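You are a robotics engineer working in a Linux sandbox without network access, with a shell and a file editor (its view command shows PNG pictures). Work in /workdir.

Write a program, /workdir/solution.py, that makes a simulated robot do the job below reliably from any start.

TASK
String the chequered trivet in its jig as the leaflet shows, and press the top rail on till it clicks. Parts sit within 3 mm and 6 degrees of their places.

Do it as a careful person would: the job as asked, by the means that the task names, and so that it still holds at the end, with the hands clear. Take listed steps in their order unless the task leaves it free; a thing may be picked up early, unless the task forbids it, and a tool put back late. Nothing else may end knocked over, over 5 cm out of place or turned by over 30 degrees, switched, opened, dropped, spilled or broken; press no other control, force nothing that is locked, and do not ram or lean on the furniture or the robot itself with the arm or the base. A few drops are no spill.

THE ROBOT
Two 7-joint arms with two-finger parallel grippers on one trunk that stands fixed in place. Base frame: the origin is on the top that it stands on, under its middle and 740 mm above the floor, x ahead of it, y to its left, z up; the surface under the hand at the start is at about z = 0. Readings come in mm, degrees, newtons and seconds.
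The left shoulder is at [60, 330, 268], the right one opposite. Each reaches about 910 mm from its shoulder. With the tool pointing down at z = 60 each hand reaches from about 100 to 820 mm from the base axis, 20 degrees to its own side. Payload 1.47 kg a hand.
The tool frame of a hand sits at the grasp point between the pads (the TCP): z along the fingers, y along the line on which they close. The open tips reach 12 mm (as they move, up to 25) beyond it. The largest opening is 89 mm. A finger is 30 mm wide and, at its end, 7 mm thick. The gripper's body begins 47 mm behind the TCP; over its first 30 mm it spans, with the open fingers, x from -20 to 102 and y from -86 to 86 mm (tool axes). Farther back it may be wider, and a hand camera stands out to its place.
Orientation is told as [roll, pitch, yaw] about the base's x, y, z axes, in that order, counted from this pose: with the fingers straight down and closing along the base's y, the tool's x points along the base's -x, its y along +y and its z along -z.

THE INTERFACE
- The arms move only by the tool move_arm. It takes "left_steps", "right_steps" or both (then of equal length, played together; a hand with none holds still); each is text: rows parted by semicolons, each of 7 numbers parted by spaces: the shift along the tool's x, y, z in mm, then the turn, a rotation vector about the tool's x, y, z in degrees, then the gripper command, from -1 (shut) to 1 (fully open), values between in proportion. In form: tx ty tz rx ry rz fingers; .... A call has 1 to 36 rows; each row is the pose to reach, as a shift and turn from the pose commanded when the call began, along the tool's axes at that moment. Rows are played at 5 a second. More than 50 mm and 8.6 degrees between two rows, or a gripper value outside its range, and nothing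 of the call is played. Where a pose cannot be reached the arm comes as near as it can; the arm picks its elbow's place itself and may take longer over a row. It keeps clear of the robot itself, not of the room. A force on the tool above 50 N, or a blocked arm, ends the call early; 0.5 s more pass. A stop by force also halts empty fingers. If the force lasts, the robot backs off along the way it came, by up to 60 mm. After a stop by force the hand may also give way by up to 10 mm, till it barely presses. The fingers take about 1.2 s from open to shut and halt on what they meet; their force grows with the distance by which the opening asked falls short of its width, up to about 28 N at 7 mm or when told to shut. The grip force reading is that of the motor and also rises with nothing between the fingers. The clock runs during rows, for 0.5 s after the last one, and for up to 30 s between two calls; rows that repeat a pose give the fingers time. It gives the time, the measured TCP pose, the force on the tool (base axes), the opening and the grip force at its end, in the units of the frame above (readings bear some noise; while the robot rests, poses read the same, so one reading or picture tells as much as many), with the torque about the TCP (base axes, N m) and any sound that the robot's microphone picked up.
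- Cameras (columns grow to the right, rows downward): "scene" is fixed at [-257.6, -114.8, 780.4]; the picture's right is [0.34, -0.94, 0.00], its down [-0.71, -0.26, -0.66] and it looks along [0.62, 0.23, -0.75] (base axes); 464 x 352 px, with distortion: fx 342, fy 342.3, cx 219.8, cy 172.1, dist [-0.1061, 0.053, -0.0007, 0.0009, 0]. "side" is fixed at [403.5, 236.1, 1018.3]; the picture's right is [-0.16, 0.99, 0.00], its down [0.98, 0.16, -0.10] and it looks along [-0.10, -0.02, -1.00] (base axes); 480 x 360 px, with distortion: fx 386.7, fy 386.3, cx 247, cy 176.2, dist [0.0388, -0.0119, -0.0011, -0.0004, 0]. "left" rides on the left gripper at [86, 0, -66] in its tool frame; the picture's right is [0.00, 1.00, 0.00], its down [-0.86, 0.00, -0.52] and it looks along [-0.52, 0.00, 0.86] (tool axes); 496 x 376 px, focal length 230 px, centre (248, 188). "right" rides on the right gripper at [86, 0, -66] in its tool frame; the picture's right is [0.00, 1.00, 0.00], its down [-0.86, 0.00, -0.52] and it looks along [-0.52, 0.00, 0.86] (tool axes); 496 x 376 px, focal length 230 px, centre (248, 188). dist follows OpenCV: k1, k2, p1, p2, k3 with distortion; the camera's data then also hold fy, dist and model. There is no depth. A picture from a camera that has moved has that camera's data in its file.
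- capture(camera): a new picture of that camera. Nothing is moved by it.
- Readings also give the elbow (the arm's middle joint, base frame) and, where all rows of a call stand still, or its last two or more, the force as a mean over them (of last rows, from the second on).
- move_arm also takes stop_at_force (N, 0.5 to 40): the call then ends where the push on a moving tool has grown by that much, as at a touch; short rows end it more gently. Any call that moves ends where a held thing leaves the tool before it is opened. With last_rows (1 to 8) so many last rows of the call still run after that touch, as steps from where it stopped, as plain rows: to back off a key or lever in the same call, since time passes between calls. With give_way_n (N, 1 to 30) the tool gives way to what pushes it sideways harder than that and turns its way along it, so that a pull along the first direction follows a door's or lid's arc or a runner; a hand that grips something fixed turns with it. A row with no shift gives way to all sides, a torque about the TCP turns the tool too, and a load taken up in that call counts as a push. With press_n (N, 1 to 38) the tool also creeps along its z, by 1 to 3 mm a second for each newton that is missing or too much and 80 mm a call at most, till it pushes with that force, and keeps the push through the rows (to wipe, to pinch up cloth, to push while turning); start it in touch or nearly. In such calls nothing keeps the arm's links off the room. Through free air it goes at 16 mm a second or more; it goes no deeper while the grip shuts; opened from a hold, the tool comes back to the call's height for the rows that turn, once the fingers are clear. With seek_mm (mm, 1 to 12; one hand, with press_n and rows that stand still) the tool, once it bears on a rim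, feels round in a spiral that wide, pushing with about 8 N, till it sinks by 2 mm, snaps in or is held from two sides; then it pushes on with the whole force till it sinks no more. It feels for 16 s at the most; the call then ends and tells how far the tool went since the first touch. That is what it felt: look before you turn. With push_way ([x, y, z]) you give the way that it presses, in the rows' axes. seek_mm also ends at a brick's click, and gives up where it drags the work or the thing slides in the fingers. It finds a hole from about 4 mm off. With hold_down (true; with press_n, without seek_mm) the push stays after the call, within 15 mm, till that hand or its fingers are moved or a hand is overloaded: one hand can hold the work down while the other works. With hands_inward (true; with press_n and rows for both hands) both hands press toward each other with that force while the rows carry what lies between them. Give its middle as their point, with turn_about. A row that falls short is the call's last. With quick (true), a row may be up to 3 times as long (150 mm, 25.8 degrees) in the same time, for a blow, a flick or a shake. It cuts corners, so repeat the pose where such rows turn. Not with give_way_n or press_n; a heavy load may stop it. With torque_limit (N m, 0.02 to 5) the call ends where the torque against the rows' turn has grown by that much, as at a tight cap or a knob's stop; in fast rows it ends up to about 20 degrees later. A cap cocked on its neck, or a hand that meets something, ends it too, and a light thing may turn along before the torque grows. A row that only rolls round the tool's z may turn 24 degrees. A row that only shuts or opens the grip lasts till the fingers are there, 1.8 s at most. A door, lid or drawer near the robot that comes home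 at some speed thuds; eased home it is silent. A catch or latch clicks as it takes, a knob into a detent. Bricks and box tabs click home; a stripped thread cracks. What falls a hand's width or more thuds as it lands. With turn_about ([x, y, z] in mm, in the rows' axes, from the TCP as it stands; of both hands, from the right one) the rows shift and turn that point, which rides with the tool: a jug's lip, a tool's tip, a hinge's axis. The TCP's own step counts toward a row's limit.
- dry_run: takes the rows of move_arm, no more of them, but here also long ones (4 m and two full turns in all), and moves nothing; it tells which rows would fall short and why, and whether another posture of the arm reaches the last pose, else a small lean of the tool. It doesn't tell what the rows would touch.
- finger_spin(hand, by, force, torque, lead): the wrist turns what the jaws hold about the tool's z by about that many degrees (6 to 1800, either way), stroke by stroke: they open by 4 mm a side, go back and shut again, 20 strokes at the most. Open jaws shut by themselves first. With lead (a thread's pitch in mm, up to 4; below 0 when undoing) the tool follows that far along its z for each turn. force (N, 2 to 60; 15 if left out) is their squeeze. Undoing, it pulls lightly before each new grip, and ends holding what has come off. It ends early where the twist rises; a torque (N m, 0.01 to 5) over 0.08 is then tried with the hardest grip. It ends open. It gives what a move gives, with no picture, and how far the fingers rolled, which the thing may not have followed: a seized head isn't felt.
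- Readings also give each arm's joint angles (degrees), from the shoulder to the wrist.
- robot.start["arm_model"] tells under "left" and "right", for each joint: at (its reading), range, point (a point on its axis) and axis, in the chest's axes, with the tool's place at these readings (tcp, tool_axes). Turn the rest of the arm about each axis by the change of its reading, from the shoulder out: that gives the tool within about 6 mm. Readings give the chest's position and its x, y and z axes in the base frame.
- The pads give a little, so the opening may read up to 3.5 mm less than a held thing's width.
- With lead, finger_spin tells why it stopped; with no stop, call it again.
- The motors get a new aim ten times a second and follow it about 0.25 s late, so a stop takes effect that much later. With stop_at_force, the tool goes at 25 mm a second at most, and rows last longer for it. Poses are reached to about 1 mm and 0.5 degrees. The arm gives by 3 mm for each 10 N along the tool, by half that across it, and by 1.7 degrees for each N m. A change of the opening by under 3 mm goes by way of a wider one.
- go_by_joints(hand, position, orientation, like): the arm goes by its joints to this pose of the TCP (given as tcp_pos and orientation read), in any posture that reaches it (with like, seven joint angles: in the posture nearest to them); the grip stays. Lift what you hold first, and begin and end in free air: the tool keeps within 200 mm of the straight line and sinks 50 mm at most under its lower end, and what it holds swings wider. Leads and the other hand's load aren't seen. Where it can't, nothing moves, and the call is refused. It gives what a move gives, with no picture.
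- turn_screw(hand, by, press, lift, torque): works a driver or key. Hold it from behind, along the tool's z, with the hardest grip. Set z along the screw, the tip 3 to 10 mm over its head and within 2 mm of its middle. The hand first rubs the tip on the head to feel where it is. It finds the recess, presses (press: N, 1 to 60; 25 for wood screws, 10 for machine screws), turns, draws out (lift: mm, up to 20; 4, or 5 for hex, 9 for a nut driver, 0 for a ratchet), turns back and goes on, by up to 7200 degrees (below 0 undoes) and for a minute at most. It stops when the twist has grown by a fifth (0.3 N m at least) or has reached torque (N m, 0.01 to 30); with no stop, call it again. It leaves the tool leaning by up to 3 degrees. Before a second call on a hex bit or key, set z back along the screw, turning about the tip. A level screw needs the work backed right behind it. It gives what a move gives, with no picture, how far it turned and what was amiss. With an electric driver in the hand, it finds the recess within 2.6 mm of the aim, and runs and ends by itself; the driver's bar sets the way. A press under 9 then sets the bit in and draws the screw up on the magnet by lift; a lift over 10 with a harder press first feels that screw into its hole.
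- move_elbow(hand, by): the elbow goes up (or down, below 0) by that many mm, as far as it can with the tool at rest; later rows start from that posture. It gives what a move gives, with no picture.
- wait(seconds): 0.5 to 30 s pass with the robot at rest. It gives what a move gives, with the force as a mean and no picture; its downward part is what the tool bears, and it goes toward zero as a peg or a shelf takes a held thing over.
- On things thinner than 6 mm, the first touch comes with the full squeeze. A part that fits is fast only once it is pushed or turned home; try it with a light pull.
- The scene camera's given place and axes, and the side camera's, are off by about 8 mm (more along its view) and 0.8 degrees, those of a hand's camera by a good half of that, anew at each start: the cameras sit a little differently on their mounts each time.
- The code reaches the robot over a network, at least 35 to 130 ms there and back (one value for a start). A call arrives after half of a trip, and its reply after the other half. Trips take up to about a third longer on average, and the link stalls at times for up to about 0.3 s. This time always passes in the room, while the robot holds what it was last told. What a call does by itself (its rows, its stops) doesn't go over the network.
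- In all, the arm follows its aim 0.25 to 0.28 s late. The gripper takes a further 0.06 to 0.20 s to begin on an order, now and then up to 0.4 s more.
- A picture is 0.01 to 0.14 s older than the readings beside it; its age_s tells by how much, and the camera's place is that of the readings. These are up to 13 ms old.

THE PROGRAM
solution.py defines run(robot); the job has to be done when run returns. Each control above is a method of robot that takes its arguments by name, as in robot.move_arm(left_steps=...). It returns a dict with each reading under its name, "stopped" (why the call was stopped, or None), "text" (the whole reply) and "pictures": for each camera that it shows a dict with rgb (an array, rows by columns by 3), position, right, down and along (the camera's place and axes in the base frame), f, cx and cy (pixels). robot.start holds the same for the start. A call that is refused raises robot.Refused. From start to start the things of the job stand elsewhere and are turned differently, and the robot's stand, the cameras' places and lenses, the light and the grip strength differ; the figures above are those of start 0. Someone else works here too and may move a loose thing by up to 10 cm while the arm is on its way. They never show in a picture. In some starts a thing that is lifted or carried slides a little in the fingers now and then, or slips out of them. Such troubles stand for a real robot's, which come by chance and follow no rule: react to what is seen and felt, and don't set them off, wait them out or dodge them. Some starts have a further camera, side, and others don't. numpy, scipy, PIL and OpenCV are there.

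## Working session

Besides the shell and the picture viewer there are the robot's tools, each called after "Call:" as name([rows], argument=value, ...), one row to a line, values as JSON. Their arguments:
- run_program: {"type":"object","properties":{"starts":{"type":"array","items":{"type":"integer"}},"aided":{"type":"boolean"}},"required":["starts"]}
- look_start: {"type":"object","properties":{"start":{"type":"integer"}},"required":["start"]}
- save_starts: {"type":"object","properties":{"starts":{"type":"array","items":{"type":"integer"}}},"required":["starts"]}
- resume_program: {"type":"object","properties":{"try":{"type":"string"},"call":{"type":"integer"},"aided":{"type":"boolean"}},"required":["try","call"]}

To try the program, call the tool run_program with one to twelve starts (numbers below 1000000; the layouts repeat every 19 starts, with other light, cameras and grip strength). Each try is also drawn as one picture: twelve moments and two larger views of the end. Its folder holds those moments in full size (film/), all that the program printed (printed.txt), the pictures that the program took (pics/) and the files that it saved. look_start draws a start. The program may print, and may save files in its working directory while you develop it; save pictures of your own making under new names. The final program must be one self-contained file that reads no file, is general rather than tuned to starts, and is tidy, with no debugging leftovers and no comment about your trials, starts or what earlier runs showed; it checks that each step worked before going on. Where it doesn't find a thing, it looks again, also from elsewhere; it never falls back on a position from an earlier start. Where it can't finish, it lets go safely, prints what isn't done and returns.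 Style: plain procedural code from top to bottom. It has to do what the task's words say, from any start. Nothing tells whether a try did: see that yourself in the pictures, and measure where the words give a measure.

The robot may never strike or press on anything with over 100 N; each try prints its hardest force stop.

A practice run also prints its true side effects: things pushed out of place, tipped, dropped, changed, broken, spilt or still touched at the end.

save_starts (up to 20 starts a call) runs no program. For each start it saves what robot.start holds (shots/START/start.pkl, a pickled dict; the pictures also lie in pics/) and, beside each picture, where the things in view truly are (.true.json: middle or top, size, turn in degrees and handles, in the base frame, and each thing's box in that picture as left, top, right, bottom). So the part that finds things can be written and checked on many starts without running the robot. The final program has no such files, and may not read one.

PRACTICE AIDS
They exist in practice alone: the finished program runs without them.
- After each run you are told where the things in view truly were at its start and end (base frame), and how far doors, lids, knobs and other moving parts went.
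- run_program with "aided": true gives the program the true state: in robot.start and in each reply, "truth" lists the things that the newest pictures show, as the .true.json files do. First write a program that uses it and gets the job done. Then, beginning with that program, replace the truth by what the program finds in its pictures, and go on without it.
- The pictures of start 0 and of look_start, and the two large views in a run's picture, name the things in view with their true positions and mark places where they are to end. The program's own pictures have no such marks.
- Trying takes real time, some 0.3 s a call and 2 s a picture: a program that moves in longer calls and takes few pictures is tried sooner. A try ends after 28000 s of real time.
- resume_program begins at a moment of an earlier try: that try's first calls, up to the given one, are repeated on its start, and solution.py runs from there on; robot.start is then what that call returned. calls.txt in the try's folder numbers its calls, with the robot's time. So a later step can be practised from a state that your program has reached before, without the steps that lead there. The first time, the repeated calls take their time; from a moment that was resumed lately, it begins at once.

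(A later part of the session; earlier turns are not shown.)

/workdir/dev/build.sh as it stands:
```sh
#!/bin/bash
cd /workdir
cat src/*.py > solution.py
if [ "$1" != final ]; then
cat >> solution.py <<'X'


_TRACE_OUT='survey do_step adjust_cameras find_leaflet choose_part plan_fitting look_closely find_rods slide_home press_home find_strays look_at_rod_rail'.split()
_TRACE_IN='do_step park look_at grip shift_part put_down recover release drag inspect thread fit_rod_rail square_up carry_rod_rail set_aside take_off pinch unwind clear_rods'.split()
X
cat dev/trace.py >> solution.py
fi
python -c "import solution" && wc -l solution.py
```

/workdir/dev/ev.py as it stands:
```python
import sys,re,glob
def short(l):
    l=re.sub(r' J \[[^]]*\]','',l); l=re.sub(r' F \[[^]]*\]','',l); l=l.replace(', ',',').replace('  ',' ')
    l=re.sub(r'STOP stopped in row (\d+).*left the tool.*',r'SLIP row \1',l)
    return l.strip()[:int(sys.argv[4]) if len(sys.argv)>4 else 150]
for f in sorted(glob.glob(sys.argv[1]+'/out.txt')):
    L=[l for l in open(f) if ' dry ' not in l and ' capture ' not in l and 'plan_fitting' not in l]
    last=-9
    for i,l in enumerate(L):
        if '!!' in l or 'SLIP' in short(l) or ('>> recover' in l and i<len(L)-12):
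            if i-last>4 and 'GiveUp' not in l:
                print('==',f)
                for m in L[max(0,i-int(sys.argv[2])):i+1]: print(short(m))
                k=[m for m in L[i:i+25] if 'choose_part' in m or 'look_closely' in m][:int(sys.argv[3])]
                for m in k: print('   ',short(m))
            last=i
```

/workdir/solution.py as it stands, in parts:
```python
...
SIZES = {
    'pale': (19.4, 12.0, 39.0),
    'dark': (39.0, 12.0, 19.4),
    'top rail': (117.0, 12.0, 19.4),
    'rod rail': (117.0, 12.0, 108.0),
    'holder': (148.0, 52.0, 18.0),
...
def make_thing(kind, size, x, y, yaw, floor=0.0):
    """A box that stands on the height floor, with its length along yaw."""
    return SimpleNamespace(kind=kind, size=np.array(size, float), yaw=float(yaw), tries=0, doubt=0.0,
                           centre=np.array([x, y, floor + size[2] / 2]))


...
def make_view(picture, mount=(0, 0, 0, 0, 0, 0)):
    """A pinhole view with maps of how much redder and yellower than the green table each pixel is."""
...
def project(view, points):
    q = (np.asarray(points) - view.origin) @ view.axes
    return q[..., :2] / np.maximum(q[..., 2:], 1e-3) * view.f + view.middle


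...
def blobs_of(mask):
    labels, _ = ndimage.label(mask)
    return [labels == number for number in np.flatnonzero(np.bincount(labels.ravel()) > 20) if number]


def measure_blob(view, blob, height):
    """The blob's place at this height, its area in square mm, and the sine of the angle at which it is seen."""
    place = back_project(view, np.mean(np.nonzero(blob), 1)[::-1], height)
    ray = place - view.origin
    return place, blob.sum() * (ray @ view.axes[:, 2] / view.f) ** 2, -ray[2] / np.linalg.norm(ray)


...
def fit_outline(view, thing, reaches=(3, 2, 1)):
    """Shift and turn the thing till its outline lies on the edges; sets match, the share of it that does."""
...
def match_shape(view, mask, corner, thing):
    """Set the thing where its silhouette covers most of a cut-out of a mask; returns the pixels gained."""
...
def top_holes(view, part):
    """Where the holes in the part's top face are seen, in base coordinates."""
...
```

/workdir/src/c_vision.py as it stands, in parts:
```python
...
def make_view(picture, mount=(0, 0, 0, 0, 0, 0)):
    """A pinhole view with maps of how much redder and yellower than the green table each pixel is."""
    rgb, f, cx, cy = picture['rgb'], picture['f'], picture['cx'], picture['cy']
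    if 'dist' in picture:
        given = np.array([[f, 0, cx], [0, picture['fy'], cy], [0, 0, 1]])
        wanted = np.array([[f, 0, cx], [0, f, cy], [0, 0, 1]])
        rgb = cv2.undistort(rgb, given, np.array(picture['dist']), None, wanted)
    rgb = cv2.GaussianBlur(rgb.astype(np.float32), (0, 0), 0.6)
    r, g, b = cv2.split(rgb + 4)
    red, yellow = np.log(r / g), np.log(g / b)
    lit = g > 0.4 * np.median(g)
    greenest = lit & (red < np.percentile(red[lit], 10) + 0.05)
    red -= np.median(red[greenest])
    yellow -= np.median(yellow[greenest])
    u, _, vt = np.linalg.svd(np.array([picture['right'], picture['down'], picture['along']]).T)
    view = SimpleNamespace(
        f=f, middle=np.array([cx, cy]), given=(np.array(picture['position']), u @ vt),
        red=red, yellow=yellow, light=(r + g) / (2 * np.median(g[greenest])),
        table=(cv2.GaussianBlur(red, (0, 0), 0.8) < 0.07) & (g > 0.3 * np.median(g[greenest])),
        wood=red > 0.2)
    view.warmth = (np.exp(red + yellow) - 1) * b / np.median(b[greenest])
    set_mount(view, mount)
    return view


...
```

Call:
run_program(starts=[44,45,46,47,48], aided=true)

```text
start 44: the program ran to its end; ended at 939 s after 667 calls; force stops 0; side effects: none; picture: runs/035_start44/film.png
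truly, at the start (base frame, mm): rod rail middle [386.0, 269.0, 72.0], turned -108.0 degrees; large pale block middle [474.0, 395.0, 19.0], turned -38.0 degrees; large dark block middle [416.0, 71.0, 10.0], turned -39.0 degrees; large pale block middle [248.0, 278.0, 19.0], turned 101.0 degrees; large dark block middle [463.0, 13.0, 10.0], turned 8.0 degrees; large pale block middle [241.0, 172.0, 19.0], turned -145.0 degrees; large dark block middle [280.0, -256.0, 10.0], turned 103.0 degrees; large pale block middle [199.0, 20.0, 19.0], turned 12.0 degrees; large dark block middle [248.0, 67.0, 10.0], turned -131.0 degrees; large pale block middle [208.0, 339.0, 19.0], turned -37.0 degrees; large dark block middle [339.0, -169.0, 10.0], turned 97.0 degrees; large pale block middle [427.0, 395.0, 19.0], turned -138.0 degrees; large dark block middle [470.0, -62.0, 10.0], turned 144.0 degrees; top rail middle [146.0, -190.0, 10.0], turned 8.0 degrees; trivet leaflet middle [607.0, 49.0, 133.0], turned -89.0 degrees; rail holder middle [386.0, 269.0, 13.0], turned -108.0 degrees
truly, at the end (base frame, mm): rod rail middle [330.0, 40.0, 68.0], turned 90.0 degrees; large pale block middle [330.0, 30.0, 91.0], turned -89.0 degrees; large dark block middle [330.0, 40.0, 62.0], turned -90.0 degrees; large pale block middle [329.0, 49.0, 91.0], turned 91.0 degrees; large dark block middle [330.0, 0.0, 81.0], turned 91.0 degrees; large pale block middle [329.0, 10.0, 52.0], turned -90.0 degrees; large dark block middle [329.0, 79.0, 100.0], turned 90.0 degrees; large pale block middle [330.0, -9.0, 52.0], turned 91.0 degrees; large dark block middle [330.0, 40.0, 43.0], turned 90.0 degrees; large pale block middle [329.0, 88.0, 52.0], turned -90.0 degrees; large dark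 block middle [329.0, 79.0, 81.0], turned 90.0 degrees; large pale block middle [329.0, 69.0, 52.0], turned 90.0 degrees; large dark block middle [330.0, 1.0, 100.0], turned 91.0 degrees; top rail middle [330.0, 40.0, 120.0], turned 90.0 degrees; axle middle [460.0, -735.0, 69.0], turned -90.0 degrees; axle middle [460.0, -780.0, 69.0], turned -90.0 degrees
Trying again, as the part slipped out of the fingers.
Trying again, as the part slipped out of the fingers.
Trying again, as the part has fallen onto the wrong rods.
Trying again, as the part slipped out of the fingers.
Trying again, as the part has fallen onto the wrong rods.
Trying again, as the part slipped out of the fingers.
Trying again, as the part has fallen onto the wrong rods.
Trying again, as the part slipped out of the fingers.
Trying again, as the part slipped out of the fingers.
Trying again, as the part slipped out of the fingers.
Trying again, as the part has fallen onto the wrong rods.
The trivet is strung and the top rail has clicked.

start 45: the program ran to its end; ended at 919 s after 641 calls; force stops 0; side effects: none; picture: runs/035_start45/film.png
truly, at the start (base frame, mm): rod rail middle [400.0, 210.0, 72.0], turned -90.0 degrees; large pale block middle [222.0, 166.0, 19.0], turned 177.0 degrees; large dark block middle [182.0, -289.0, 10.0], turned -40.0 degrees; large pale block middle [202.0, -20.0, 19.0], turned -97.0 degrees; large dark block middle [274.0, -285.0, 10.0], turned 81.0 degrees; large pale block middle [344.0, 279.0, 19.0], turned 88.0 degrees; large dark block middle [211.0, -196.0, 10.0], turned 10.0 degrees; large pale block middle [392.0, 32.0, 19.0], turned 85.0 degrees; large dark block middle [191.0, 95.0, 10.0], turned -156.0 degrees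; large pale block middle [362.0, 82.0, 19.0], turned 154.0 degrees; large dark block middle [307.0, 165.0, 10.0], turned -173.0 degrees; large pale block middle [105.0, 199.0, 19.0], turned 72.0 degrees; large dark block middle [44.0, -179.0, 10.0], turned 72.0 degrees; top rail middle [338.0, -365.0, 10.0], turned -175.0 degrees; trivet leaflet middle [545.0, 57.0, 133.0], turned -88.0 degrees; rail holder middle [400.0, 210.0, 13.0], turned -90.0 degrees
truly, at the end (base frame, mm): rod rail middle [280.0, -10.0, 68.0], turned 90.0 degrees; large pale block middle [280.0, 19.0, 52.0], turned 89.0 degrees; large dark block middle [280.0, 29.0, 81.0], turned 90.0 degrees; large pale block middle [281.0, -58.0, 52.0], turned -89.0 degrees; large dark block middle [280.0, -49.0, 100.0], turned 91.0 degrees; large pale block middle [281.0, -20.0, 91.0], turned 90.0 degrees; large dark block middle [280.0, -49.0, 81.0], turned 91.0 degrees; large pale block middle [280.0, -39.0, 52.0], turned 90.0 degrees; large dark block middle [281.0, -10.0, 43.0], turned -90.0 degrees; large pale block middle [280.0, 38.0, 52.0], turned 90.0 degrees; large dark block middle [281.0, -10.0, 62.0], turned -90.0 degrees; large pale block middle [281.0, -1.0, 91.0], turned 90.0 degrees; large dark block middle [280.0, 29.0, 100.0], turned 90.0 degrees; top rail middle [280.0, -10.0, 120.0], turned -90.0 degrees; axle middle [410.0, -785.0, 69.0], turned -90.0 degrees; axle middle [410.0, -830.0, 69.0], turned -90.0 degrees
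Trying again, as the part is no longer where it was seen.
Trying again, as the part slipped out of the fingers.
Trying again, as the part has fallen onto the wrong rods.
Trying again, as the part slipped out of the fingers.
Trying again, as the part has fallen onto the wrong rods.
Trying again, as the part slipped out of the fingers.
Trying again, as the part slipped out of the fingers.
Trying again, as the part has fallen onto the wrong rods.
Trying again, as the part slipped out of the fingers.
Trying again, as the part has fallen onto the wrong rods.
The trivet is strung and the top rail has clicked.

start 46: the program ran to its end; ended at 1001 s after 726 calls; force stops 0; side effects: none; picture: runs/035_start46/film.png
truly, at the start (base frame, mm): rod rail middle [412.0, 165.0, 72.0], turned -89.0 degrees; large pale block middle [337.0, 132.0, 19.0], turned -34.0 degrees; large dark block middle [412.0, -174.0, 10.0], turned 116.0 degrees; large pale block middle [73.0, 148.0, 19.0], turned -67.0 degrees; large dark block middle [377.0, -324.0, 10.0], turned -17.0 degrees; large pale block middle [199.0, 169.0, 19.0], turned 107.0 degrees; large dark block middle [383.0, -51.0, 10.0], turned 64.0 degrees; large pale block middle [144.0, 91.0, 19.0], turned 88.0 degrees; large dark block middle [138.0, -1.0, 10.0], turned 121.0 degrees; large pale block middle [81.0, 201.0, 19.0], turned 61.0 degrees; large dark block middle [191.0, 44.0, 10.0], turned -60.0 degrees; large pale block middle [182.0, 264.0, 19.0], turned 78.0 degrees; large dark block middle [358.0, -180.0, 10.0], turned -55.0 degrees; top rail middle [162.0, -259.0, 10.0], turned 119.0 degrees; trivet leaflet middle [564.0, -42.0, 133.0], turned -90.0 degrees; rail holder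 middle [412.0, 165.0, 13.0], turned -89.0 degrees
truly, at the end (base frame, mm): rod rail middle [280.0, -10.0, 68.0], turned -90.0 degrees; large pale block middle [281.0, -39.0, 52.0], turned -90.0 degrees; large dark block middle [281.0, 29.0, 100.0], turned 90.0 degrees; large pale block middle [280.0, -20.0, 91.0], turned 90.0 degrees; large dark block middle [281.0, 29.0, 81.0], turned 90.0 degrees; large pale block middle [281.0, 19.0, 52.0], turned 90.0 degrees; large dark block middle [280.0, -10.0, 62.0], turned 90.0 degrees; large pale block middle [281.0, 38.0, 52.0], turned 90.0 degrees; large dark block middle [280.0, -10.0, 43.0], turned 90.0 degrees; large pale block middle [280.0, -1.0, 91.0], turned 90.0 degrees; large dark block middle [280.0, -49.0, 81.0], turned -90.0 degrees; large pale block middle [280.0, -58.0, 52.0], turned -90.0 degrees; large dark block middle [280.0, -49.0, 100.0], turned -90.0 degrees; top rail middle [280.0, -10.0, 120.0], turned 90.0 degrees; axle middle [410.0, -785.0, 69.0], turned -90.0 degrees; axle middle [410.0, -830.0, 69.0], turned -90.0 degrees
Trying again, as the part slipped out of the fingers.
Trying again, as the part has fallen onto the wrong rods.
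Trying again, as the part slipped out of the fingers.
Trying again, as the part has fallen onto the wrong rods.
Trying again, as the part is no longer where it was seen.
Trying again, as the part slipped out of the fingers.
Trying again, as the part has fallen onto the wrong rods.
Trying again, as the part slipped out of the fingers.
Trying again, as the part has fallen onto the wrong rods.
Trying again, as the part slipped out of the fingers.
Trying again, as the part has fallen onto the wrong rods.
Trying again, as the part slipped out of the fingers.
Trying again, as the part has fallen onto the wrong rods.
The trivet is strung and the top rail has clicked.

start 47: the program ran to its end; ended at 833 s after 566 calls; force stops 0; side effects: none; picture: runs/035_start47/film.png
truly, at the start (base frame, mm): rod rail middle [333.0, 140.0, 72.0], turned -106.0 degrees; large pale block middle [57.0, 60.0, 19.0], turned -58.0 degrees; large dark block middle [428.0, -123.0, 10.0], turned 12.0 degrees; large pale block middle [176.0, 58.0, 19.0], turned -14.0 degrees; large dark block middle [170.0, -267.0, 10.0], turned 172.0 degrees; large pale block middle [149.0, -34.0, 19.0], turned -19.0 degrees; large dark block middle [407.0, -25.0, 10.0], turned 101.0 degrees; large pale block middle [217.0, 210.0, 19.0], turned -66.0 degrees; large dark block middle [154.0, -189.0, 10.0], turned 164.0 degrees; large pale block middle [180.0, 18.0, 19.0], turned -59.0 degrees; large dark block middle [218.0, -378.0, 10.0], turned 49.0 degrees; large pale block middle [254.0, 145.0, 19.0], turned -72.0 degrees; large dark block middle [315.0, -434.0, 10.0], turned -145.0 degrees; top rail middle [373.0, -229.0, 10.0], turned 103.0 degrees; trivet leaflet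 middle [569.0, -60.0, 133.0], turned -90.0 degrees; rail holder middle [333.0, 140.0, 13.0], turned -106.0 degrees
truly, at the end (base frame, mm): rod rail middle [280.0, -60.0, 68.0], turned -90.0 degrees; large pale block middle [281.0, -69.0, 91.0], turned -90.0 degrees; large dark block middle [281.0, -60.0, 62.0], turned 90.0 degrees; large pale block middle [281.0, -11.0, 52.0], turned -90.0 degrees; large dark block middle [281.0, -99.0, 81.0], turned -90.0 degrees; large pale block middle [281.0, -89.0, 52.0], turned 90.0 degrees; large dark block middle [280.0, -60.0, 43.0], turned 89.0 degrees; large pale block middle [280.0, -50.0, 91.0], turned -90.0 degrees; large dark block middle [281.0, -99.0, 100.0], turned -90.0 degrees; large pale block middle [281.0, -109.0, 52.0], turned -90.0 degrees; large dark block middle [281.0, -21.0, 100.0], turned 90.0 degrees; large pale block middle [281.0, -31.0, 52.0], turned -90.0 degrees; large dark block middle [281.0, -20.0, 81.0], turned -90.0 degrees; top rail middle [280.0, -60.0, 120.0], turned 90.0 degrees; axle middle [410.0, -835.0, 69.0], turned -90.0 degrees; axle middle [410.0, -880.0, 69.0], turned -90.0 degrees
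Trying again, as the part slipped out of the fingers.
Trying again, as the part has fallen onto the wrong rods.
Trying again, as the part slipped out of the fingers.
Trying again, as the part has fallen onto the wrong rods.
Trying again, as the part slipped out of the fingers.
Trying again, as the part has fallen onto the wrong rods.
Trying again, as the part slipped out of the fingers.
Trying again, as the part has fallen onto the wrong rods.
The trivet is strung and the top rail has clicked.

start 48: the program ran to its end; ended at 1211 s after 912 calls; force stops 0; side effects: none; picture: runs/035_start48/film.png
truly, at the start (base frame, mm): rod rail middle [435.0, 220.0, 72.0], turned -81.0 degrees; large pale block middle [433.0, 44.0, 19.0], turned -167.0 degrees; large dark block middle [478.0, -46.0, 10.0], turned 72.0 degrees; large pale block middle [257.0, 258.0, 19.0], turned -102.0 degrees; large dark block middle [159.0, -22.0, 10.0], turned 179.0 degrees; large pale block middle [434.0, 472.0, 19.0], turned 127.0 degrees; large dark block middle [170.0, -181.0, 10.0], turned 152.0 degrees; large pale block middle [411.0, 108.0, 19.0], turned -61.0 degrees; large dark block middle [197.0, 23.0, 10.0], turned 80.0 degrees; large pale block middle [192.0, 84.0, 19.0], turned -71.0 degrees; large dark block middle [259.0, -65.0, 10.0], turned -128.0 degrees; large pale block middle [236.0, 1.0, 19.0], turned -72.0 degrees; large dark block middle [337.0, -201.0, 10.0], turned -173.0 degrees; top rail middle [255.0, -318.0, 10.0], turned 144.0 degrees; rail holder middle [435.0, 220.0, 13.0], turned -81.0 degrees; trivet leaflet middle [606.0, 11.0, 133.0], turned -89.0 degrees
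truly, at the end (base frame, mm): rod rail middle [330.0, 40.0, 68.0], turned 90.0 degrees; large pale block middle [329.0, 11.0, 52.0], turned 90.0 degrees; large dark block middle [330.0, 79.0, 81.0], turned -89.0 degrees; large pale block middle [330.0, 30.0, 91.0], turned -90.0 degrees; large dark block middle [331.0, 40.0, 43.0], turned 90.0 degrees; large pale block middle [330.0, 50.0, 91.0], turned 90.0 degrees; large dark block middle [329.0, 1.0, 100.0], turned 90.0 degrees; large pale block middle [330.0, 88.0, 52.0], turned -89.0 degrees; large dark block middle [329.0, 2.0, 81.0], turned 90.0 degrees; large pale block middle [331.0, 69.0, 52.0], turned -90.0 degrees; large dark block middle [329.0, 40.0, 62.0], turned -90.0 degrees; large pale block middle [329.0, -8.0, 52.0], turned -90.0 degrees; large dark block middle [330.0, 80.0, 100.0], turned -89.0 degrees; top rail middle [330.0, 40.0, 120.0], turned -90.0 degrees; axle middle [460.0, -735.0, 69.0], turned -90.0 degrees; axle middle [460.0, -780.0, 69.0], turned -90.0 degrees
Trying again, as the part slipped out of the fingers.
Trying again, as the part has fallen onto the wrong rods.
Trying again, as the part slipped out of the fingers.
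Trying again, as the part has fallen onto the wrong rods.
Trying again, as the part is no longer where it was seen.
Trying again, as the part slipped out of the fingers.
Trying again, as the part has fallen onto the wrong rods.
Trying again, as the part slipped out of the fingers.
Trying again, as the part has fallen onto the wrong rods.
Trying again, as the part slipped out of the fingers.
Trying again, as the part has fallen onto the wrong rods.
Trying again, as the part slipped out of the fingers.
Trying again, as the part slipped out of the fingers.
Trying again, as the part has fallen onto the wrong rods.
Trying again, as the part slipped out of the fingers.
Trying again, as the part slipped out of the fingers.
Trying again, as the part has fallen onto the wrong rods.
The trivet is strung and the top rail has clicked.
```

```bash
cd /workdir && ls runs | tail -8 && grep -n "def clear_rods" src/f_task.py && cp -r src bak/src_035 && dev/build.sh && cat dev/exp_slip.py >> solution.py && python -c "import solution"
```

```text
034_start51
034_start52
034_start54
035_start44
035_start45
035_start46
035_start47
035_start48
530:def clear_rods(work, arm, step):
1572 solution.py
```

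Call:
run_program(starts=[51,54], aided=true)

```text
start 51: the program ran to its end; ended at 1051 s after 766 calls; force stops 0; side effects: none; picture: runs/036_start51/film.png
truly, at the start (base frame, mm): rod rail middle [419.0, 248.0, 72.0], turned -97.0 degrees; large pale block middle [417.0, 45.0, 19.0], turned -121.0 degrees; large dark block middle [291.0, -280.0, 10.0], turned 31.0 degrees; large pale block middle [268.0, 141.0, 19.0], turned 20.0 degrees; large dark block middle [432.0, -111.0, 10.0], turned 56.0 degrees; large pale block middle [432.0, 394.0, 19.0], turned -78.0 degrees; large dark block middle [340.0, -76.0, 10.0], turned -24.0 degrees; large pale block middle [222.0, 240.0, 19.0], turned -45.0 degrees; large dark block middle [376.0, -18.0, 10.0], turned -118.0 degrees; large pale block middle [199.0, 292.0, 19.0], turned -140.0 degrees; large dark block middle [331.0, -186.0, 10.0], turned 94.0 degrees; large pale block middle [162.0, 52.0, 19.0], turned -84.0 degrees; large dark block middle [507.0, -276.0, 10.0], turned 6.0 degrees; top rail middle [168.0, -221.0, 10.0], turned 44.0 degrees; trivet leaflet middle [569.0, -10.0, 133.0], turned -90.0 degrees; rail holder middle [419.0, 248.0, 13.0], turned -97.0 degrees
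truly, at the end (base frame, mm): rod rail middle [280.0, -10.0, 68.0], turned 90.0 degrees; large pale block middle [280.0, -20.0, 91.0], turned -90.0 degrees; large dark block middle [280.0, -49.0, 81.0], turned 90.0 degrees; large pale block middle [280.0, -39.0, 52.0], turned 90.0 degrees; large dark block middle [280.0, -10.0, 62.0], turned 90.0 degrees; large pale block middle [280.0, -1.0, 91.0], turned -91.0 degrees; large dark block middle [280.0, -10.0, 43.0], turned -90.0 degrees; large pale block middle [279.0, 38.0, 52.0], turned -90.0 degrees; large dark block middle [279.0, 29.0, 100.0], turned 90.0 degrees; large pale block middle [279.0, 19.0, 52.0], turned 90.0 degrees; large dark block middle [279.0, 29.0, 81.0], turned 90.0 degrees; large pale block middle [280.0, -58.0, 52.0], turned -90.0 degrees; large dark block middle [280.0, -49.0, 100.0], turned 90.0 degrees; top rail middle [280.0, -10.0, 120.0], turned -90.0 degrees; axle middle [410.0, -785.0, 69.0], turned -90.0 degrees; axle middle [410.0, -830.0, 69.0], turned -90.0 degrees
Trying again, as the part slipped out of the fingers.
Trying again, as the part slipped out of the fingers.
Trying again, as the part slipped out of the fingers.
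Trying again, as the part slipped out of the fingers.
Trying again, as the fingers did not shut on the part.
Trying again, as the part slipped out of the fingers.
Trying again, as the part slipped out of the fingers.
The trivet is strung and the top rail has clicked.

start 54: the program ran to its end; ended at 807 s after 571 calls; force stops 0; side effects: none; picture: runs/036_start54/film.png
truly, at the start (base frame, mm): rod rail middle [470.0, 97.0, 72.0], turned -74.0 degrees; large pale block middle [202.0, -21.0, 19.0], turned -20.0 degrees; large dark block middle [287.0, -384.0, 10.0], turned 100.0 degrees; large pale block middle [152.0, 169.0, 19.0], turned 69.0 degrees; large dark block middle [362.0, -354.0, 10.0], turned -107.0 degrees; large pale block middle [235.0, 44.0, 19.0], turned -162.0 degrees; large dark block middle [214.0, -293.0, 10.0], turned -33.0 degrees; large pale block middle [162.0, 89.0, 19.0], turned 98.0 degrees; large dark block middle [342.0, -410.0, 10.0], turned -59.0 degrees; large pale block middle [300.0, 227.0, 19.0], turned 6.0 degrees; large dark block middle [258.0, -201.0, 10.0], turned -114.0 degrees; large pale block middle [418.0, -157.0, 19.0], turned 94.0 degrees; large dark block middle [263.0, -585.0, 10.0], turned -41.0 degrees; top rail middle [202.0, -367.0, 10.0], turned 32.0 degrees; rail holder middle [470.0, 97.0, 13.0], turned -74.0 degrees; trivet leaflet middle [538.0, -242.0, 133.0], turned -90.0 degrees
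truly, at the end (base frame, mm): rod rail middle [330.0, -160.0, 68.0], turned -90.0 degrees; large pale block middle [331.0, -190.0, 52.0], turned -90.0 degrees; large dark block middle [330.0, -161.0, 62.0], turned 90.0 degrees; large pale block middle [331.0, -170.0, 91.0], turned 90.0 degrees; large dark block middle [330.0, -161.0, 43.0], turned -90.0 degrees; large pale block middle [331.0, -112.0, 52.0], turned -90.0 degrees; large dark block middle [331.0, -122.0, 100.0], turned 90.0 degrees; large pale block middle [330.0, -132.0, 52.0], turned 89.0 degrees; large dark block middle [330.0, -199.0, 81.0], turned -91.0 degrees; large pale block middle [330.0, -151.0, 91.0], turned 90.0 degrees; large dark block middle [331.0, -122.0, 81.0], turned 90.0 degrees; large pale block middle [330.0, -209.0, 52.0], turned 89.0 degrees; large dark block middle [330.0, -200.0, 100.0], turned 89.0 degrees; top rail middle [330.0, -160.0, 120.0], turned 90.0 degrees
Trying again, as the part slipped out of the fingers.
Trying again, as the fingers did not shut on the part.
Trying again, as the part slipped out of the fingers.
Trying again, as the right hand did not get there: .
Trying again, as the part slipped out of the fingers.
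The trivet is strung and the top rail has clicked.
```

```bash
cd /workdir && grep -n "DROP\|landed\|>> drag\|>> shift_part\|!!" runs/036_start51/out.txt | cut -c1-200; echo; grep -n "DROP\|landed\|>> drag\|>> shift_part\|!!" runs/036_start54/out.txt | cut -c1-200; python dev/ev.py "runs/036_start54" 5 2 220 | tail -40
```

```text
156:173 DROP pale 1 7
160:176 landed pale[439, 63, 6]y-43t90
244:247 >> shift_part <pale [197.9 291.7 19.5] y39 h39 m0.79 d549 t1>
318:316 DROP dark 5 7
322:319 landed pale[439, 63, 6]y-43t90
341:325 >> shift_part <dark [340.2 -75.9 9.7] y157 h19 m0.91 d792 t1>
408:390 DROP dark 5 6
412:393 landed pale[439, 63, 6]y-43t90 dark[313, -15, 24]y-95t0
457:422 >> shift_part <pale [439.4 63.3 6.0] y47 h12 m0.86 d413 t1>
526:488 DROP pale 13 13
530:491 landed dark[313, -15, 24]y-95t0
564:516 >> shift_part <dark [506.9 -276.5 9.7] y7 h19 m0.91 d355 t1>
646:597 !! grip Setback('the fingers did not shut on the part')
702:640 DROP dark 8 8
706:643 landed dark[313, -15, 24]y-95t0
730:659 >> drag <stray [310.4 -7.8 20.0] y0 h12 m0.00 d0 t0>
752:684 >> shift_part <dark [338.4 -14.9 6.0] y90 h12 m0.96 d300 t1>
785:712 >> shift_part <dark [321.5 -190.5 6.0] y74 h12 m0.96 d294 t1>
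817:742 >> shift_part <dark [359.1 -110.9 19.5] y171 h39 m0.95 d307 t1>
850:771 >> shift_part <dark [158.3 48.5 19.5] y35 h39 m0.70 d850 t1>
932:843 >> shift_part <top rail [167.7 -221.3 9.7] y44 h19 m0.96 d301 t1>
976:888 DROP top rail 4 7
980:891 landed top [215, -53, 6]y79t90
997:896 >> shift_part <top rail [214.5 -53.0 6.0] y79 h12 m0.97 d288 t1>
1031:927 >> shift_part <top rail [277.3 169.6 6.0] y144 h12 m0.99 d273 t1>
1066:959 >> shift_part <top rail [318.1 250.6 58.5] y162 h117 m0.99 d320 t1>

143:155 DROP pale 12 12
147:158 landed
240:239 >> shift_part <dark [254.9 -209.8 19.5] y66 h39 m0.75 d1693 t1>
258:265 !! grip Setback('the fingers did not shut on the part')
259:265 !! shift_part Setback('the fingers did not shut on the part')
277:272 >> shift_part <dark [205.8 -288.2 19.5] y147 h39 m0.77 d1523 t1>
411:394 DROP pale 2 16
415:397 landed dark[332, 108, 19]y-110t90 pale[280, 225, 10]y-158t90
432:403 >> shift_part <pale [280.9 225.5 9.7] y22 h19 m0.77 d574 t1>
541:507 >> shift_part <dark [332.5 108.3 19.5] y59 h39 m0.95 d315 t1>
563:532 !! release Setback('the right hand did not get there: ')
564:532 !! put_down Setback('the right hand did not get there: ')
565:532 !! shift_part Setback('the right hand did not get there: ')
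615:574 >> shift_part <dark [258.4 -201.1 9.7] y66 h19 m0.92 d349 t2>
663:622 DROP dark 9 18
667:625 landed dark[263, -112, 10]y149t0
695:648 >> shift_part <dark [263.3 -111.7 9.7] y149 h19 m0.95 d317 t1>
795:730 >> shift_part <top rail [202.8 -367.1 9.7] y32 h19 m0.98 d284 t1>
158  #96 mv r 2 [329.2,-181.5,183.0] [-0.1,-0.3,-90.3] gap 0.2
158 landed
158 >> recover
    184 << choose_part pale = <pale [235.7 44.8 19.5] y18 h39 m0.91 d479 t0>
== runs/036_start54/out.txt
260  #162 mv l 1 [252.6,-209.9,104.2] [0.5,0.0,66.0] gap 21.0
261  #163 mv l 1 [252.7,-209.6,79.6] [0.5,0.0,66.0] gap 21.0
262  #164 mv l 1 [254.0,-208.8,79.8] [-0.2,0.1,66.0] gap 21.0
264  #166 mv l 7 [253.4,-210.2,44.8] [-0.2,0.1,66.0] gap 21.0 8
265  #167 mv l 1 [253.3,-210.3,44.7] [-0.2,0.1,66.5] gap 0.0
265 !! grip Setback('the fingers did not shut on the part')
    270 << choose_part dark = <dark [213.3 -293.8 9.7] y147 h19 m0.78 d750 t0>
    272 << look_closely . <dark [213.3 -293.8 9.7] y147 h19 m0.78 d750 t1> = <dark [205.8 -288.2 19.5] y147 h39 m0.77 d1523 t1>
== runs/036_start54/out.txt
394  #262 mv r 2 [289.6,226.3,184.2] [0.0,-0.2,3.7] gap 12.5
394 DROP pale 2 16
395  #263 mv r 1 [289.8,226.2,184.1] [0.0,-0.2,3.7] gap 18.5  HEARD thud
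397  #264 mv r 2 [289.8,226.2,184.1] [0.0,-0.2,3.7] gap 0.2
397 landed dark[332,108,19]y-110t90 pale[280,225,10]y-158t90
397 >> recover
    402 << choose_part pale = <pale [281.0 225.1 9.7] y23 h19 m0.72 d792 t0>
    403 << look_closely . <pale [281.0 225.1 9.7] y23 h19 m0.72 d792 t1> = <pale [280.9 225.5 9.7] y22 h19 m0.77 d574 t1>
== runs/036_start54/out.txt
527  #362 mv r 1 [251.9,69.9,45.4] [0.2,-29.9,-115.8] gap 12.4
529  #363 mv r 9 [252.7,70.6,31.7] [0.2,-29.9,-115.8] gap 12.4 4
529 >> release right 22.00
531  #364 mv r 1 [252.8,70.7,30.6] [0.0,-30.1,-115.7] gap 21.3
532  #365 mv r 6 [251.9,68.0,92.2] [0.0,-29.9,-115.8] gap 21.3
532 !! release Setback('the right hand did not get there: ')
    548 << choose_part dark = <dark [263.2 -587.1 9.7] y140 h19 m0.74 d46223 t0>
    551 << look_closely . <dark [263.2 -587.1 9.7] y140 h19 m0.74 d46223 t1> = <dark [263.6 -585.6 9.7] y139 h19 m0.80 d579 t1>
== runs/036_start54/out.txt
622  #431 mv l 9 [262.3,-111.7,165.2] [0.0,-0.1,151.1] gap 12.7
622 DROP dark 9 18
624  #432 mv l 1 [262.2,-111.2,166.2] [0.0,-0.1,151.2] gap 18.4  HEARD thud
625  #433 mv l 2 [262.2,-111.2,166.1] [0.0,-0.1,151.2] gap 0.0
625 landed dark[263,-112,10]y149t0
625 >> recover
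    647 << choose_part dark = <dark [263.7 -112.0 9.7] y149 h19 m0.87 d454 t0>
    648 << look_closely . <dark [263.7 -112.0 9.7] y149 h19 m0.87 d454 t1> = <dark [263.3 -111.7 9.7] y149 h19 m0.95 d317 t1>
```

```bash
cd /workdir && grep -c "did not shut" runs/0[23]*_start*/out.txt | grep -v ":0" ; echo; grep -H "look_closely . <dark [^>]*h19[^>]*> = <dark [^>]*h\(39\|12\)" runs/0[23]*_start*/out.txt | cut -c1-200; echo; grep -H "look_closely . <pale [^>]*h39[^>]*> = <pale [^>]*h\(19\|12\)" runs/0[23]*_start*/out.txt | cut -c1-200; sed -n 228,242p runs/036_start54/out.txt | cut -c1-200; ls runs/036_start54/pics | head -50
```

```text
runs/022_start20/out.txt:4
runs/029_start35/out.txt:1
runs/036_start51/out.txt:1
runs/036_start54/out.txt:2

runs/020_start10/out.txt:462 << look_closely . <dark [386.2 -88.4 9.7] y33 h19 m0.73 d2113 t1 Y0.09> = <dark [389.9 -91.3 6.0] y33 h12 m0.96 d334 t1 Y0.01>
runs/032_start40/out.txt:678 << look_closely . <dark [452.2 27.6 9.7] y83 h19 m0.79 d1638 t1> = <dark [452.7 29.5 6.0] y81 h12 m0.95 d341 t1>
runs/034_start48/out.txt:565 << look_closely . <dark [479.5 -45.8 9.7] y74 h19 m0.53 d79312 t1> = <dark [481.1 -37.3 19.5] y73 h39 m0.65 d2908 t1>
runs/034_start49/out.txt:613 << look_closely . <dark [76.2 60.7 9.7] y98 h19 m0.61 d2964 t1> = <dark [73.4 62.5 6.0] y96 h12 m0.96 d291 t1>
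runs/036_start54/out.txt:239 << look_closely . <dark [257.4 -201.6 9.7] y67 h19 m0.89 d527 t1> = <dark [254.9 -209.8 19.5] y66 h39 m0.75 d1693 t1>
runs/036_start54/out.txt:272 << look_closely . <dark [213.3 -293.8 9.7] y147 h19 m0.78 d750 t1> = <dark [205.8 -288.2 19.5] y147 h39 m0.77 d1523 t1>

236 << do_step <pale 29.25 33.4> = None
236 truth rod [330, -160, 68]y-90t0 pale[331, -190, 52]y-90t0 pale[331, -111, 52]y-90t0 pale[330, -132, 52]y90t0 pale[329, -210, 52]y91t0
236 truth rod [330, -160, 68]y-90t0 pale[331, -190, 52]y-90t0 pale[331, -111, 52]y-90t0 pale[330, -132, 52]y90t0 pale[329, -210, 52]y91t0
236 >> do_step <dark 0.0 33.4>
236 << choose_part dark = <dark [257.4 -201.6 9.7] y67 h19 m0.89 d511 t0>
236 << plan_fitting <dark [257.4 -201.6 9.7] y67 h19 m0.89 d511 t0> <dark 0.0 33.4> = None
236 >> look_at [257.4 -201.6 9.7] 250
236   #149 dry every row is in reach
238   #150 mv r 6 [290.7, -252.9, 174.8] [0.2, 20.2, -56.8] F [0.3, -0.1, 0.1] gap 24.4 J [42, -45, -38, 158, -7, 67, -105]   
239   #151 elbow r [-65.9, -399.3, 531.3] J [22, -38, -18, 158, 8, 67, -118] 
239   #152 capture {'camera': 'right'}
239 << look_closely . <dark [257.4 -201.6 9.7] y67 h19 m0.89 d527 t1> = <dark [254.9 -209.8 19.5] y66 h39 m0.75 d1693 t1>
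239 >> shift_part <dark [254.9 -209.8 19.5] y66 h39 m0.75 d1693 t1>
239 >> park right
239   #153 dry every row is in reach
000_left.json
000_left.png
000_right.json
000_right.png
000_scene.json
000_scene.png
000_side.json
000_side.png
006_left.json
006_left.png
010_left.json
010_left.png
013_left.json
013_left.png
017_left.json
017_left.png
020_left.json
020_left.png
029_right.json
029_right.png
032_right.json
032_right.png
037_right.json
037_right.png
043_right.json
043_right.png
046_right.json
046_right.png
051_right.json
051_right.png
054_right.json
054_right.png
085_right.json
085_right.png
089_right.json
089_right.png
105_right.json
105_right.png
109_right.json
109_right.png
117_scene.json
117_scene.png
139_right.json
139_right.png
144_right.json
144_right.png
158_right.json
158_right.png
163_right.json
163_right.png
```

```bash
cd /workdir && ls runs/036_start54/pics | grep png | sed -n 25,34p; cat runs/036_start54/pics/158_right.json | head -c 900; echo; sed -n 262,275p runs/036_start54/out.txt | cut -c1-180; grep -n "mounts\|adjust_cameras" runs/036_start54/out.txt | cut -c1-300; cat dev/mont.py
```

```text
163_right.png
178_right.png
193_left.png
201_left.png
204_left.png
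215_right.png
230_right.png
234_right.png
238_right.png
253_right.png
{"position": [149.1, 168.6, 238.8], "right": [0.9863, 0.1648, 0.0045], "down": [0.1384, -0.8427, 0.5203], "along": [0.0896, -0.5126, -0.854], "f": 230.5, "cx": 248.0, "cy": 188.0, "age_s": 0.054}
266   #169 dry every row is in reach
268   #170 mv l 7 [253.5, -208.9, 174.5] [-0.2, 0.1, 66.5] F [-0.3, -0.3, 0.5] gap 23.9 J [72, 22, -2, 97, 1, 61, -44]   
268 >> inspect [254.9 -209.8 19.5] 300 (<jig [330.2 -159.9 7.0] y90 h14 m0.00 d0 t0>)
268 >> look_at [254.9 -209.8 0.0] 300
268   #171 dry every row is in reach
270   #172 mv l 4 [265.0, -147.9, 207.3] [0.2, 20.2, 80.0] F [0.2, -0.2, -0.1] gap 23.9 J [65, 1, -2, 125, 19, 39, -50]   
270   #173 capture {'camera': 'left'}
270 << find_strays . <jig [330.2 -159.9 7.0] y90 h14 m0.00 d0 t0> = ()
270 << choose_part dark = <dark [213.3 -293.8 9.7] y147 h19 m0.78 d750 t0>
270 << plan_fitting <dark [213.3 -293.8 9.7] y147 h19 m0.78 d750 t0> <dark 0.0 33.4> = None
270 >> look_at [213.3 -293.8 9.7] 250
270   #174 dry every row is in reach
272   #175 mv l 3 [227.5, -233.8, 174.7] [-0.1, 19.8, 74.0] F [-0.3, -0.3, 0.3] gap 23.9 J [72, 15, -1, 112, 19, 38, -49]   
272   #176 capture {'camera': 'left'}
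53:53 << adjust_cameras (8) = ({left:[5.3 -0.5 -9.7 -0.1 -0.3 -0.0],right:[0.1 3.2 -2.4 0.1 0.0 -0.2]},0.29)
54:53 << adjust_cameras (8) = ({left:[5.3 -0.5 -9.8 -0.1 -0.3 0.0],right:[0.1 3.2 -2.4 0.1 0.0 -0.2]},0.29)
import sys,cv2,numpy as np,os
def mont(files,out,scale=1.5,cols=2,rot=False,gamma=1.0,crop=None):
    ims=[]
    for f in files:
        im=cv2.imread(f) if isinstance(f,str) else f
        if crop: im=im[crop[1]:crop[3],crop[0]:crop[2]]
        if rot: im=im[::-1,::-1]
        im=cv2.resize(im,None,fx=scale,fy=scale,interpolation=cv2.INTER_CUBIC)
        if gamma!=1: im=(255*(im/255.)**gamma).astype(np.uint8)
        im=im.copy()
        if isinstance(f,str): cv2.putText(im,os.path.basename(f),(4,14),0,.45,(0,255,255),1)
        ims.append(im)
    h=max(i.shape[0] for i in ims);w=max(i.shape[1] for i in ims)
    ims=[cv2.copyMakeBorder(i,0,h-i.shape[0],0,w-i.shape[1],0) for i in ims]
    while len(ims)%cols: ims.append(np.zeros_like(ims[0]))
    cv2.imwrite(out,np.vstack([np.hstack(ims[i:i+cols]) for i in range(0,len(ims),cols)]))
if __name__=='__main__':
    import argparse
    a=argparse.ArgumentParser();a.add_argument('files',nargs='+');a.add_argument('-o',default='/workdir/v/m.png');a.add_argument('-s',type=float,default=1.5);a.add_argument('-c',type=int,default=2);a.add_argument('-r',action='store_true');a.add_argument('-g',type=float,default=1);a.add_argument('--crop',type=int,nargs=4)
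    x=a.parse_args();mont(x.files,x.o,x.s,x.c,x.r,x.g,x.crop)
```

```bash
cd /workdir && python dev/mont.py runs/036_start54/pics/178_right.png runs/036_start54/pics/204_left.png -s 1.6 -g 0.8
```

```text
(no output)
```

View /workdir/v/m.png

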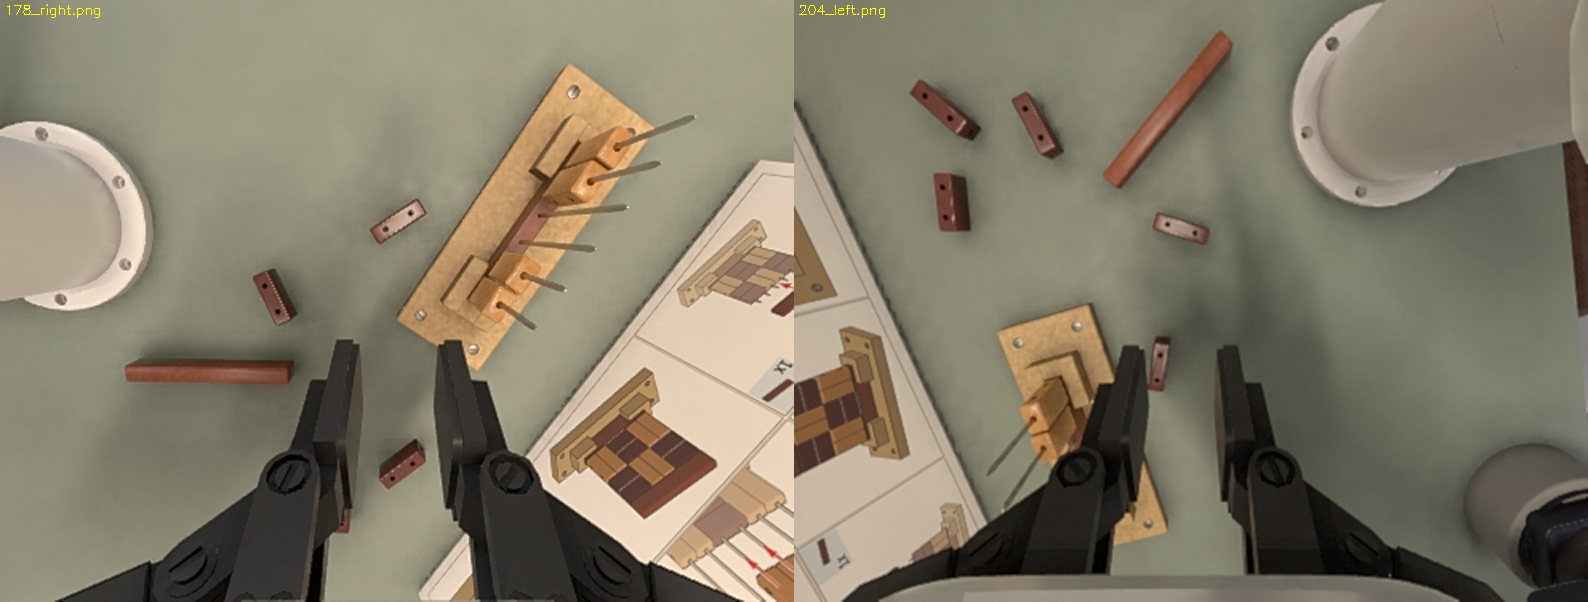

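```bash
cd /workdir && dev/build.sh final && cat > dev/t_glare.py <<'X'
import sys,json,cv2,numpy as np
sys.path.insert(0,'/workdir')
import solution as S
from itertools import permutations
def load(p,mount):
    d=json.load(open(p+'.json')); d['rgb']=cv2.imread(p+'.png')[...,::-1]; return S.make_view(d,mount)
ims=[]
for p,m,at in (('runs/036_start54/pics/178_right',[0.1,3.2,-2.4,0.1,0,-0.2],(258,-201)),('runs/036_start54/pics/204_left',[5.3,-0.5,-9.8,-0.1,-0.3,0],(214,-293))):
    v=load(p,m); px=S.project(v,np.r_[at,10]).astype(int)
    for blob in S.blobs_of(v.wood):
        place,area,st=S.measure_blob(v,blob,10)
        if np.hypot(*(place[:2]-at))>20: continue
        print(p,place,area,blob.sum())
        rows,columns=np.nonzero(blob)
        corner=np.maximum([columns.min()-6,rows.min()-6],0)
        mask=blob[corner[1]:rows.max()+7,corner[0]:columns.max()+7].astype(np.float32)
        for size in permutations(S.SIZES['dark']):
            if size[0]>size[1]:
                t=S.make_thing('dark',size,*S.measure_blob(v,blob,size[2]/2)[0][:2],0)
                g=S.match_shape(v,mask,corner,t); c=t.centre.copy(); S.fit_outline(v,t,(2,1))
                print(size,round(g),c.round(1),t.centre.round(1),round(t.yaw),round(t.match,2),len(S.top_holes(v,t)))
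    sl=np.s_[px[1]-25:px[1]+25,px[0]-25:px[0]+25]
    ims.append(np.hstack([cv2.imread(p+'.png')[sl]]+[cv2.cvtColor(np.clip(x[sl],0,255).astype(np.uint8),cv2.COLOR_GRAY2BGR) for x in (v.red*400+40,v.wood*255.,v.table*255.)]))
cv2.imwrite('v/m.png',cv2.resize(np.vstack(ims),None,fx=6,fy=6,interpolation=cv2.INTER_NEAREST))
X
python dev/t_glare.py
```

```text
1512 solution.py
runs/036_start54/pics/178_right [ 264.52029927 -188.87104651   10.        ] 105.51877998026815 88
(39.0, 12.0, 19.4) -298 [ 266.8 -196.3    9.7] [ 262.3 -201.5    9.7] 81 0.27 1
(39.0, 19.4, 12.0) -505 [ 273.1 -197.3    6. ] [ 273.5 -197.3    6. ] 154 0.28 0
(19.4, 12.0, 39.0) -98 [ 262.6 -194.4   19.5] [ 262.4 -193.7   19.5] 66 0.8 1
runs/036_start54/pics/178_right [ 253.93229542 -208.98529484   10.        ] 260.8120715918251 214
(39.0, 12.0, 19.4) -27 [ 256.1 -206.3    9.7] [ 258.4 -201.6    9.7] 66 0.94 2
(39.0, 19.4, 12.0) -227 [ 258.5 -206.     6. ] [ 258.4 -201.3    6. ] 66 0.08 0
(19.4, 12.0, 39.0) 131 [ 255.6 -209.2   19.5] [ 255.1 -209.8   19.5] 66 0.75 1
runs/036_start54/pics/204_left [ 226.37909241 -301.4686812    10.        ] 102.13532728747701 80
(39.0, 12.0, 19.4) -273 [ 218.  -297.9    9.7] [ 213.8 -293.3    9.7] 147 0.83 1
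(39.0, 19.4, 12.0) -474 [ 218.7 -292.3    6. ] [ 214.  -293.1    6. ] 146 0.09 0
(19.4, 12.0, 39.0) -103 [ 223.5 -300.5   19.5] [ 220.7 -297.4   19.5] 142 0.6 1
runs/036_start54/pics/204_left [ 206.036511   -287.68848577   10.        ] 263.1124455470598 204
(39.0, 12.0, 19.4) -11 [ 200.9 -285.     9.7] [ 201.1 -284.9    9.7] 147 0.41 0
(39.0, 19.4, 12.0) -203 [ 202.1 -280.5    6. ] [ 201.9 -284.9    6. ] 145 0.04 0
(19.4, 12.0, 39.0) 159 [ 205.7 -288.9   19.5] [ 205.8 -288.3   19.5] 147 0.77 0
```

View /workdir/v/m.png

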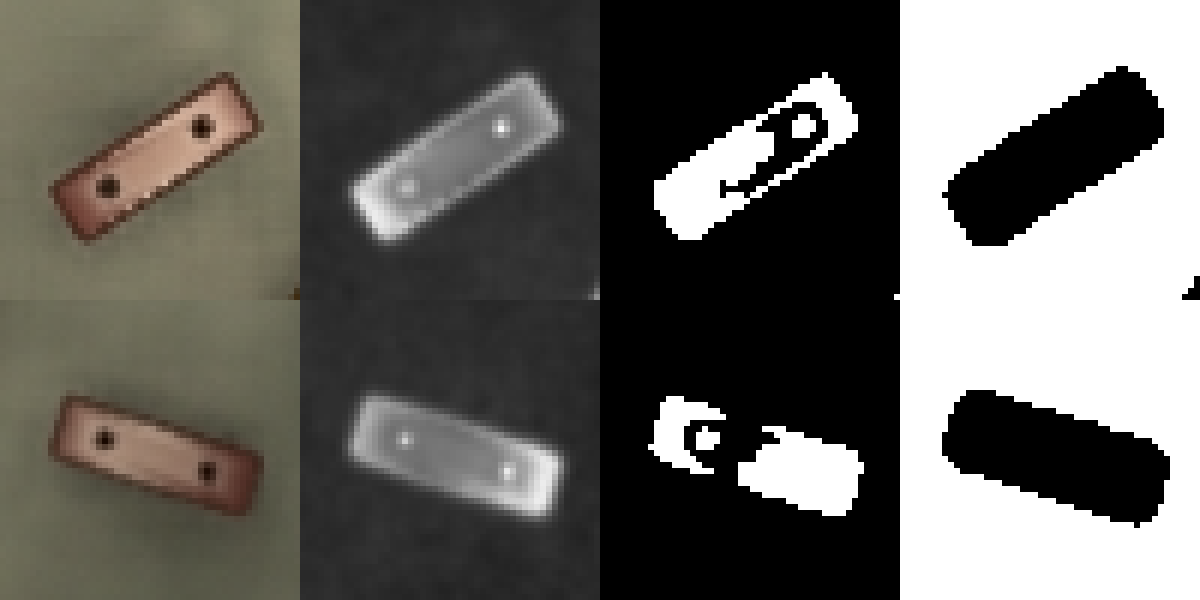

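```bash
cd /workdir && nproc && ls runs/036_start54 && ls dev && cp solution.py dev/old_sol.py && python - <<'X'
p='src/c_vision.py'
s=open(p).read()
s=s.replace("""        wood=red > 0.2)
""","""        wood=red > 0.2)
    glare = ndimage.binary_fill_holes(ndimage.binary_closing(view.wood, iterations=4)) & (red > 0.1)
    view.wood |= glare
""")
open(p,'w').write(s)
X
dev/build.sh final && python dev/t_glare.py; grep -h " jig <" runs/036_start54/out.txt | cut -c1-250
```

```text
2
calls.txt
film
film.png
out.txt
pics
printed.txt
solution.py
truth.pkl
ba0.py
ba17.pkl
base0.py
build.sh
col.py
ev.py
exp_drop.py
exp_over.py
exp_rail.py
exp_rod.py
exp_slip.py
exp_turn.py
exp_wrong.py
lib.py
meas.py
mont.py
pic.py
ref.pkl
t2.py
t3.py
t4.py
t5.py
t_cal.py
t_cal2.py
t_drag.py
t_drop.py
t_edge.py
t_glare.py
t_holder.py
t_jig.py
t_mast.py
t_parts.py
trace.py
1514 solution.py
runs/036_start54/pics/178_right [ 258.2614546  -201.30550315   10.        ] 501.56419172243284 414
(39.0, 12.0, 19.4) 353 [ 258.3 -201.3    9.7] [ 258.5 -201.5    9.7] 66 0.97 2
(39.0, 19.4, 12.0) 158 [ 258.2 -201.2    6. ] [ 258.4 -201.3    6. ] 66 0.08 0
(19.4, 12.0, 39.0) 188 [ 256.5 -206.4   19.5] [ 255.1 -209.7   19.5] 66 0.77 1
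runs/036_start54/pics/204_left [ 213.56094646 -292.86205854   10.        ] 477.93877112944864 372
(39.0, 12.0, 19.4) 307 [ 213.6 -292.9    9.7] [ 213.7 -293.1    9.7] 147 0.84 1
(39.0, 19.4, 12.0) 102 [ 213.7 -292.9    6. ] [ 214.  -293.2    6. ] 147 0.08 0
(19.4, 12.0, 39.0) 179 [ 205.5 -288.3   19.5] [ 205.8 -288.3   19.5] 147 0.77 0
53 jig <jig [330.2 -159.9 7.0] y90 h14 m0.00 d0 t0> 89.93106951907438 leaflet [444.1 -244.1 270.9] holder <holder [472.8 96.8 9.0] y106 h18 m0.91 d0 t0>
```

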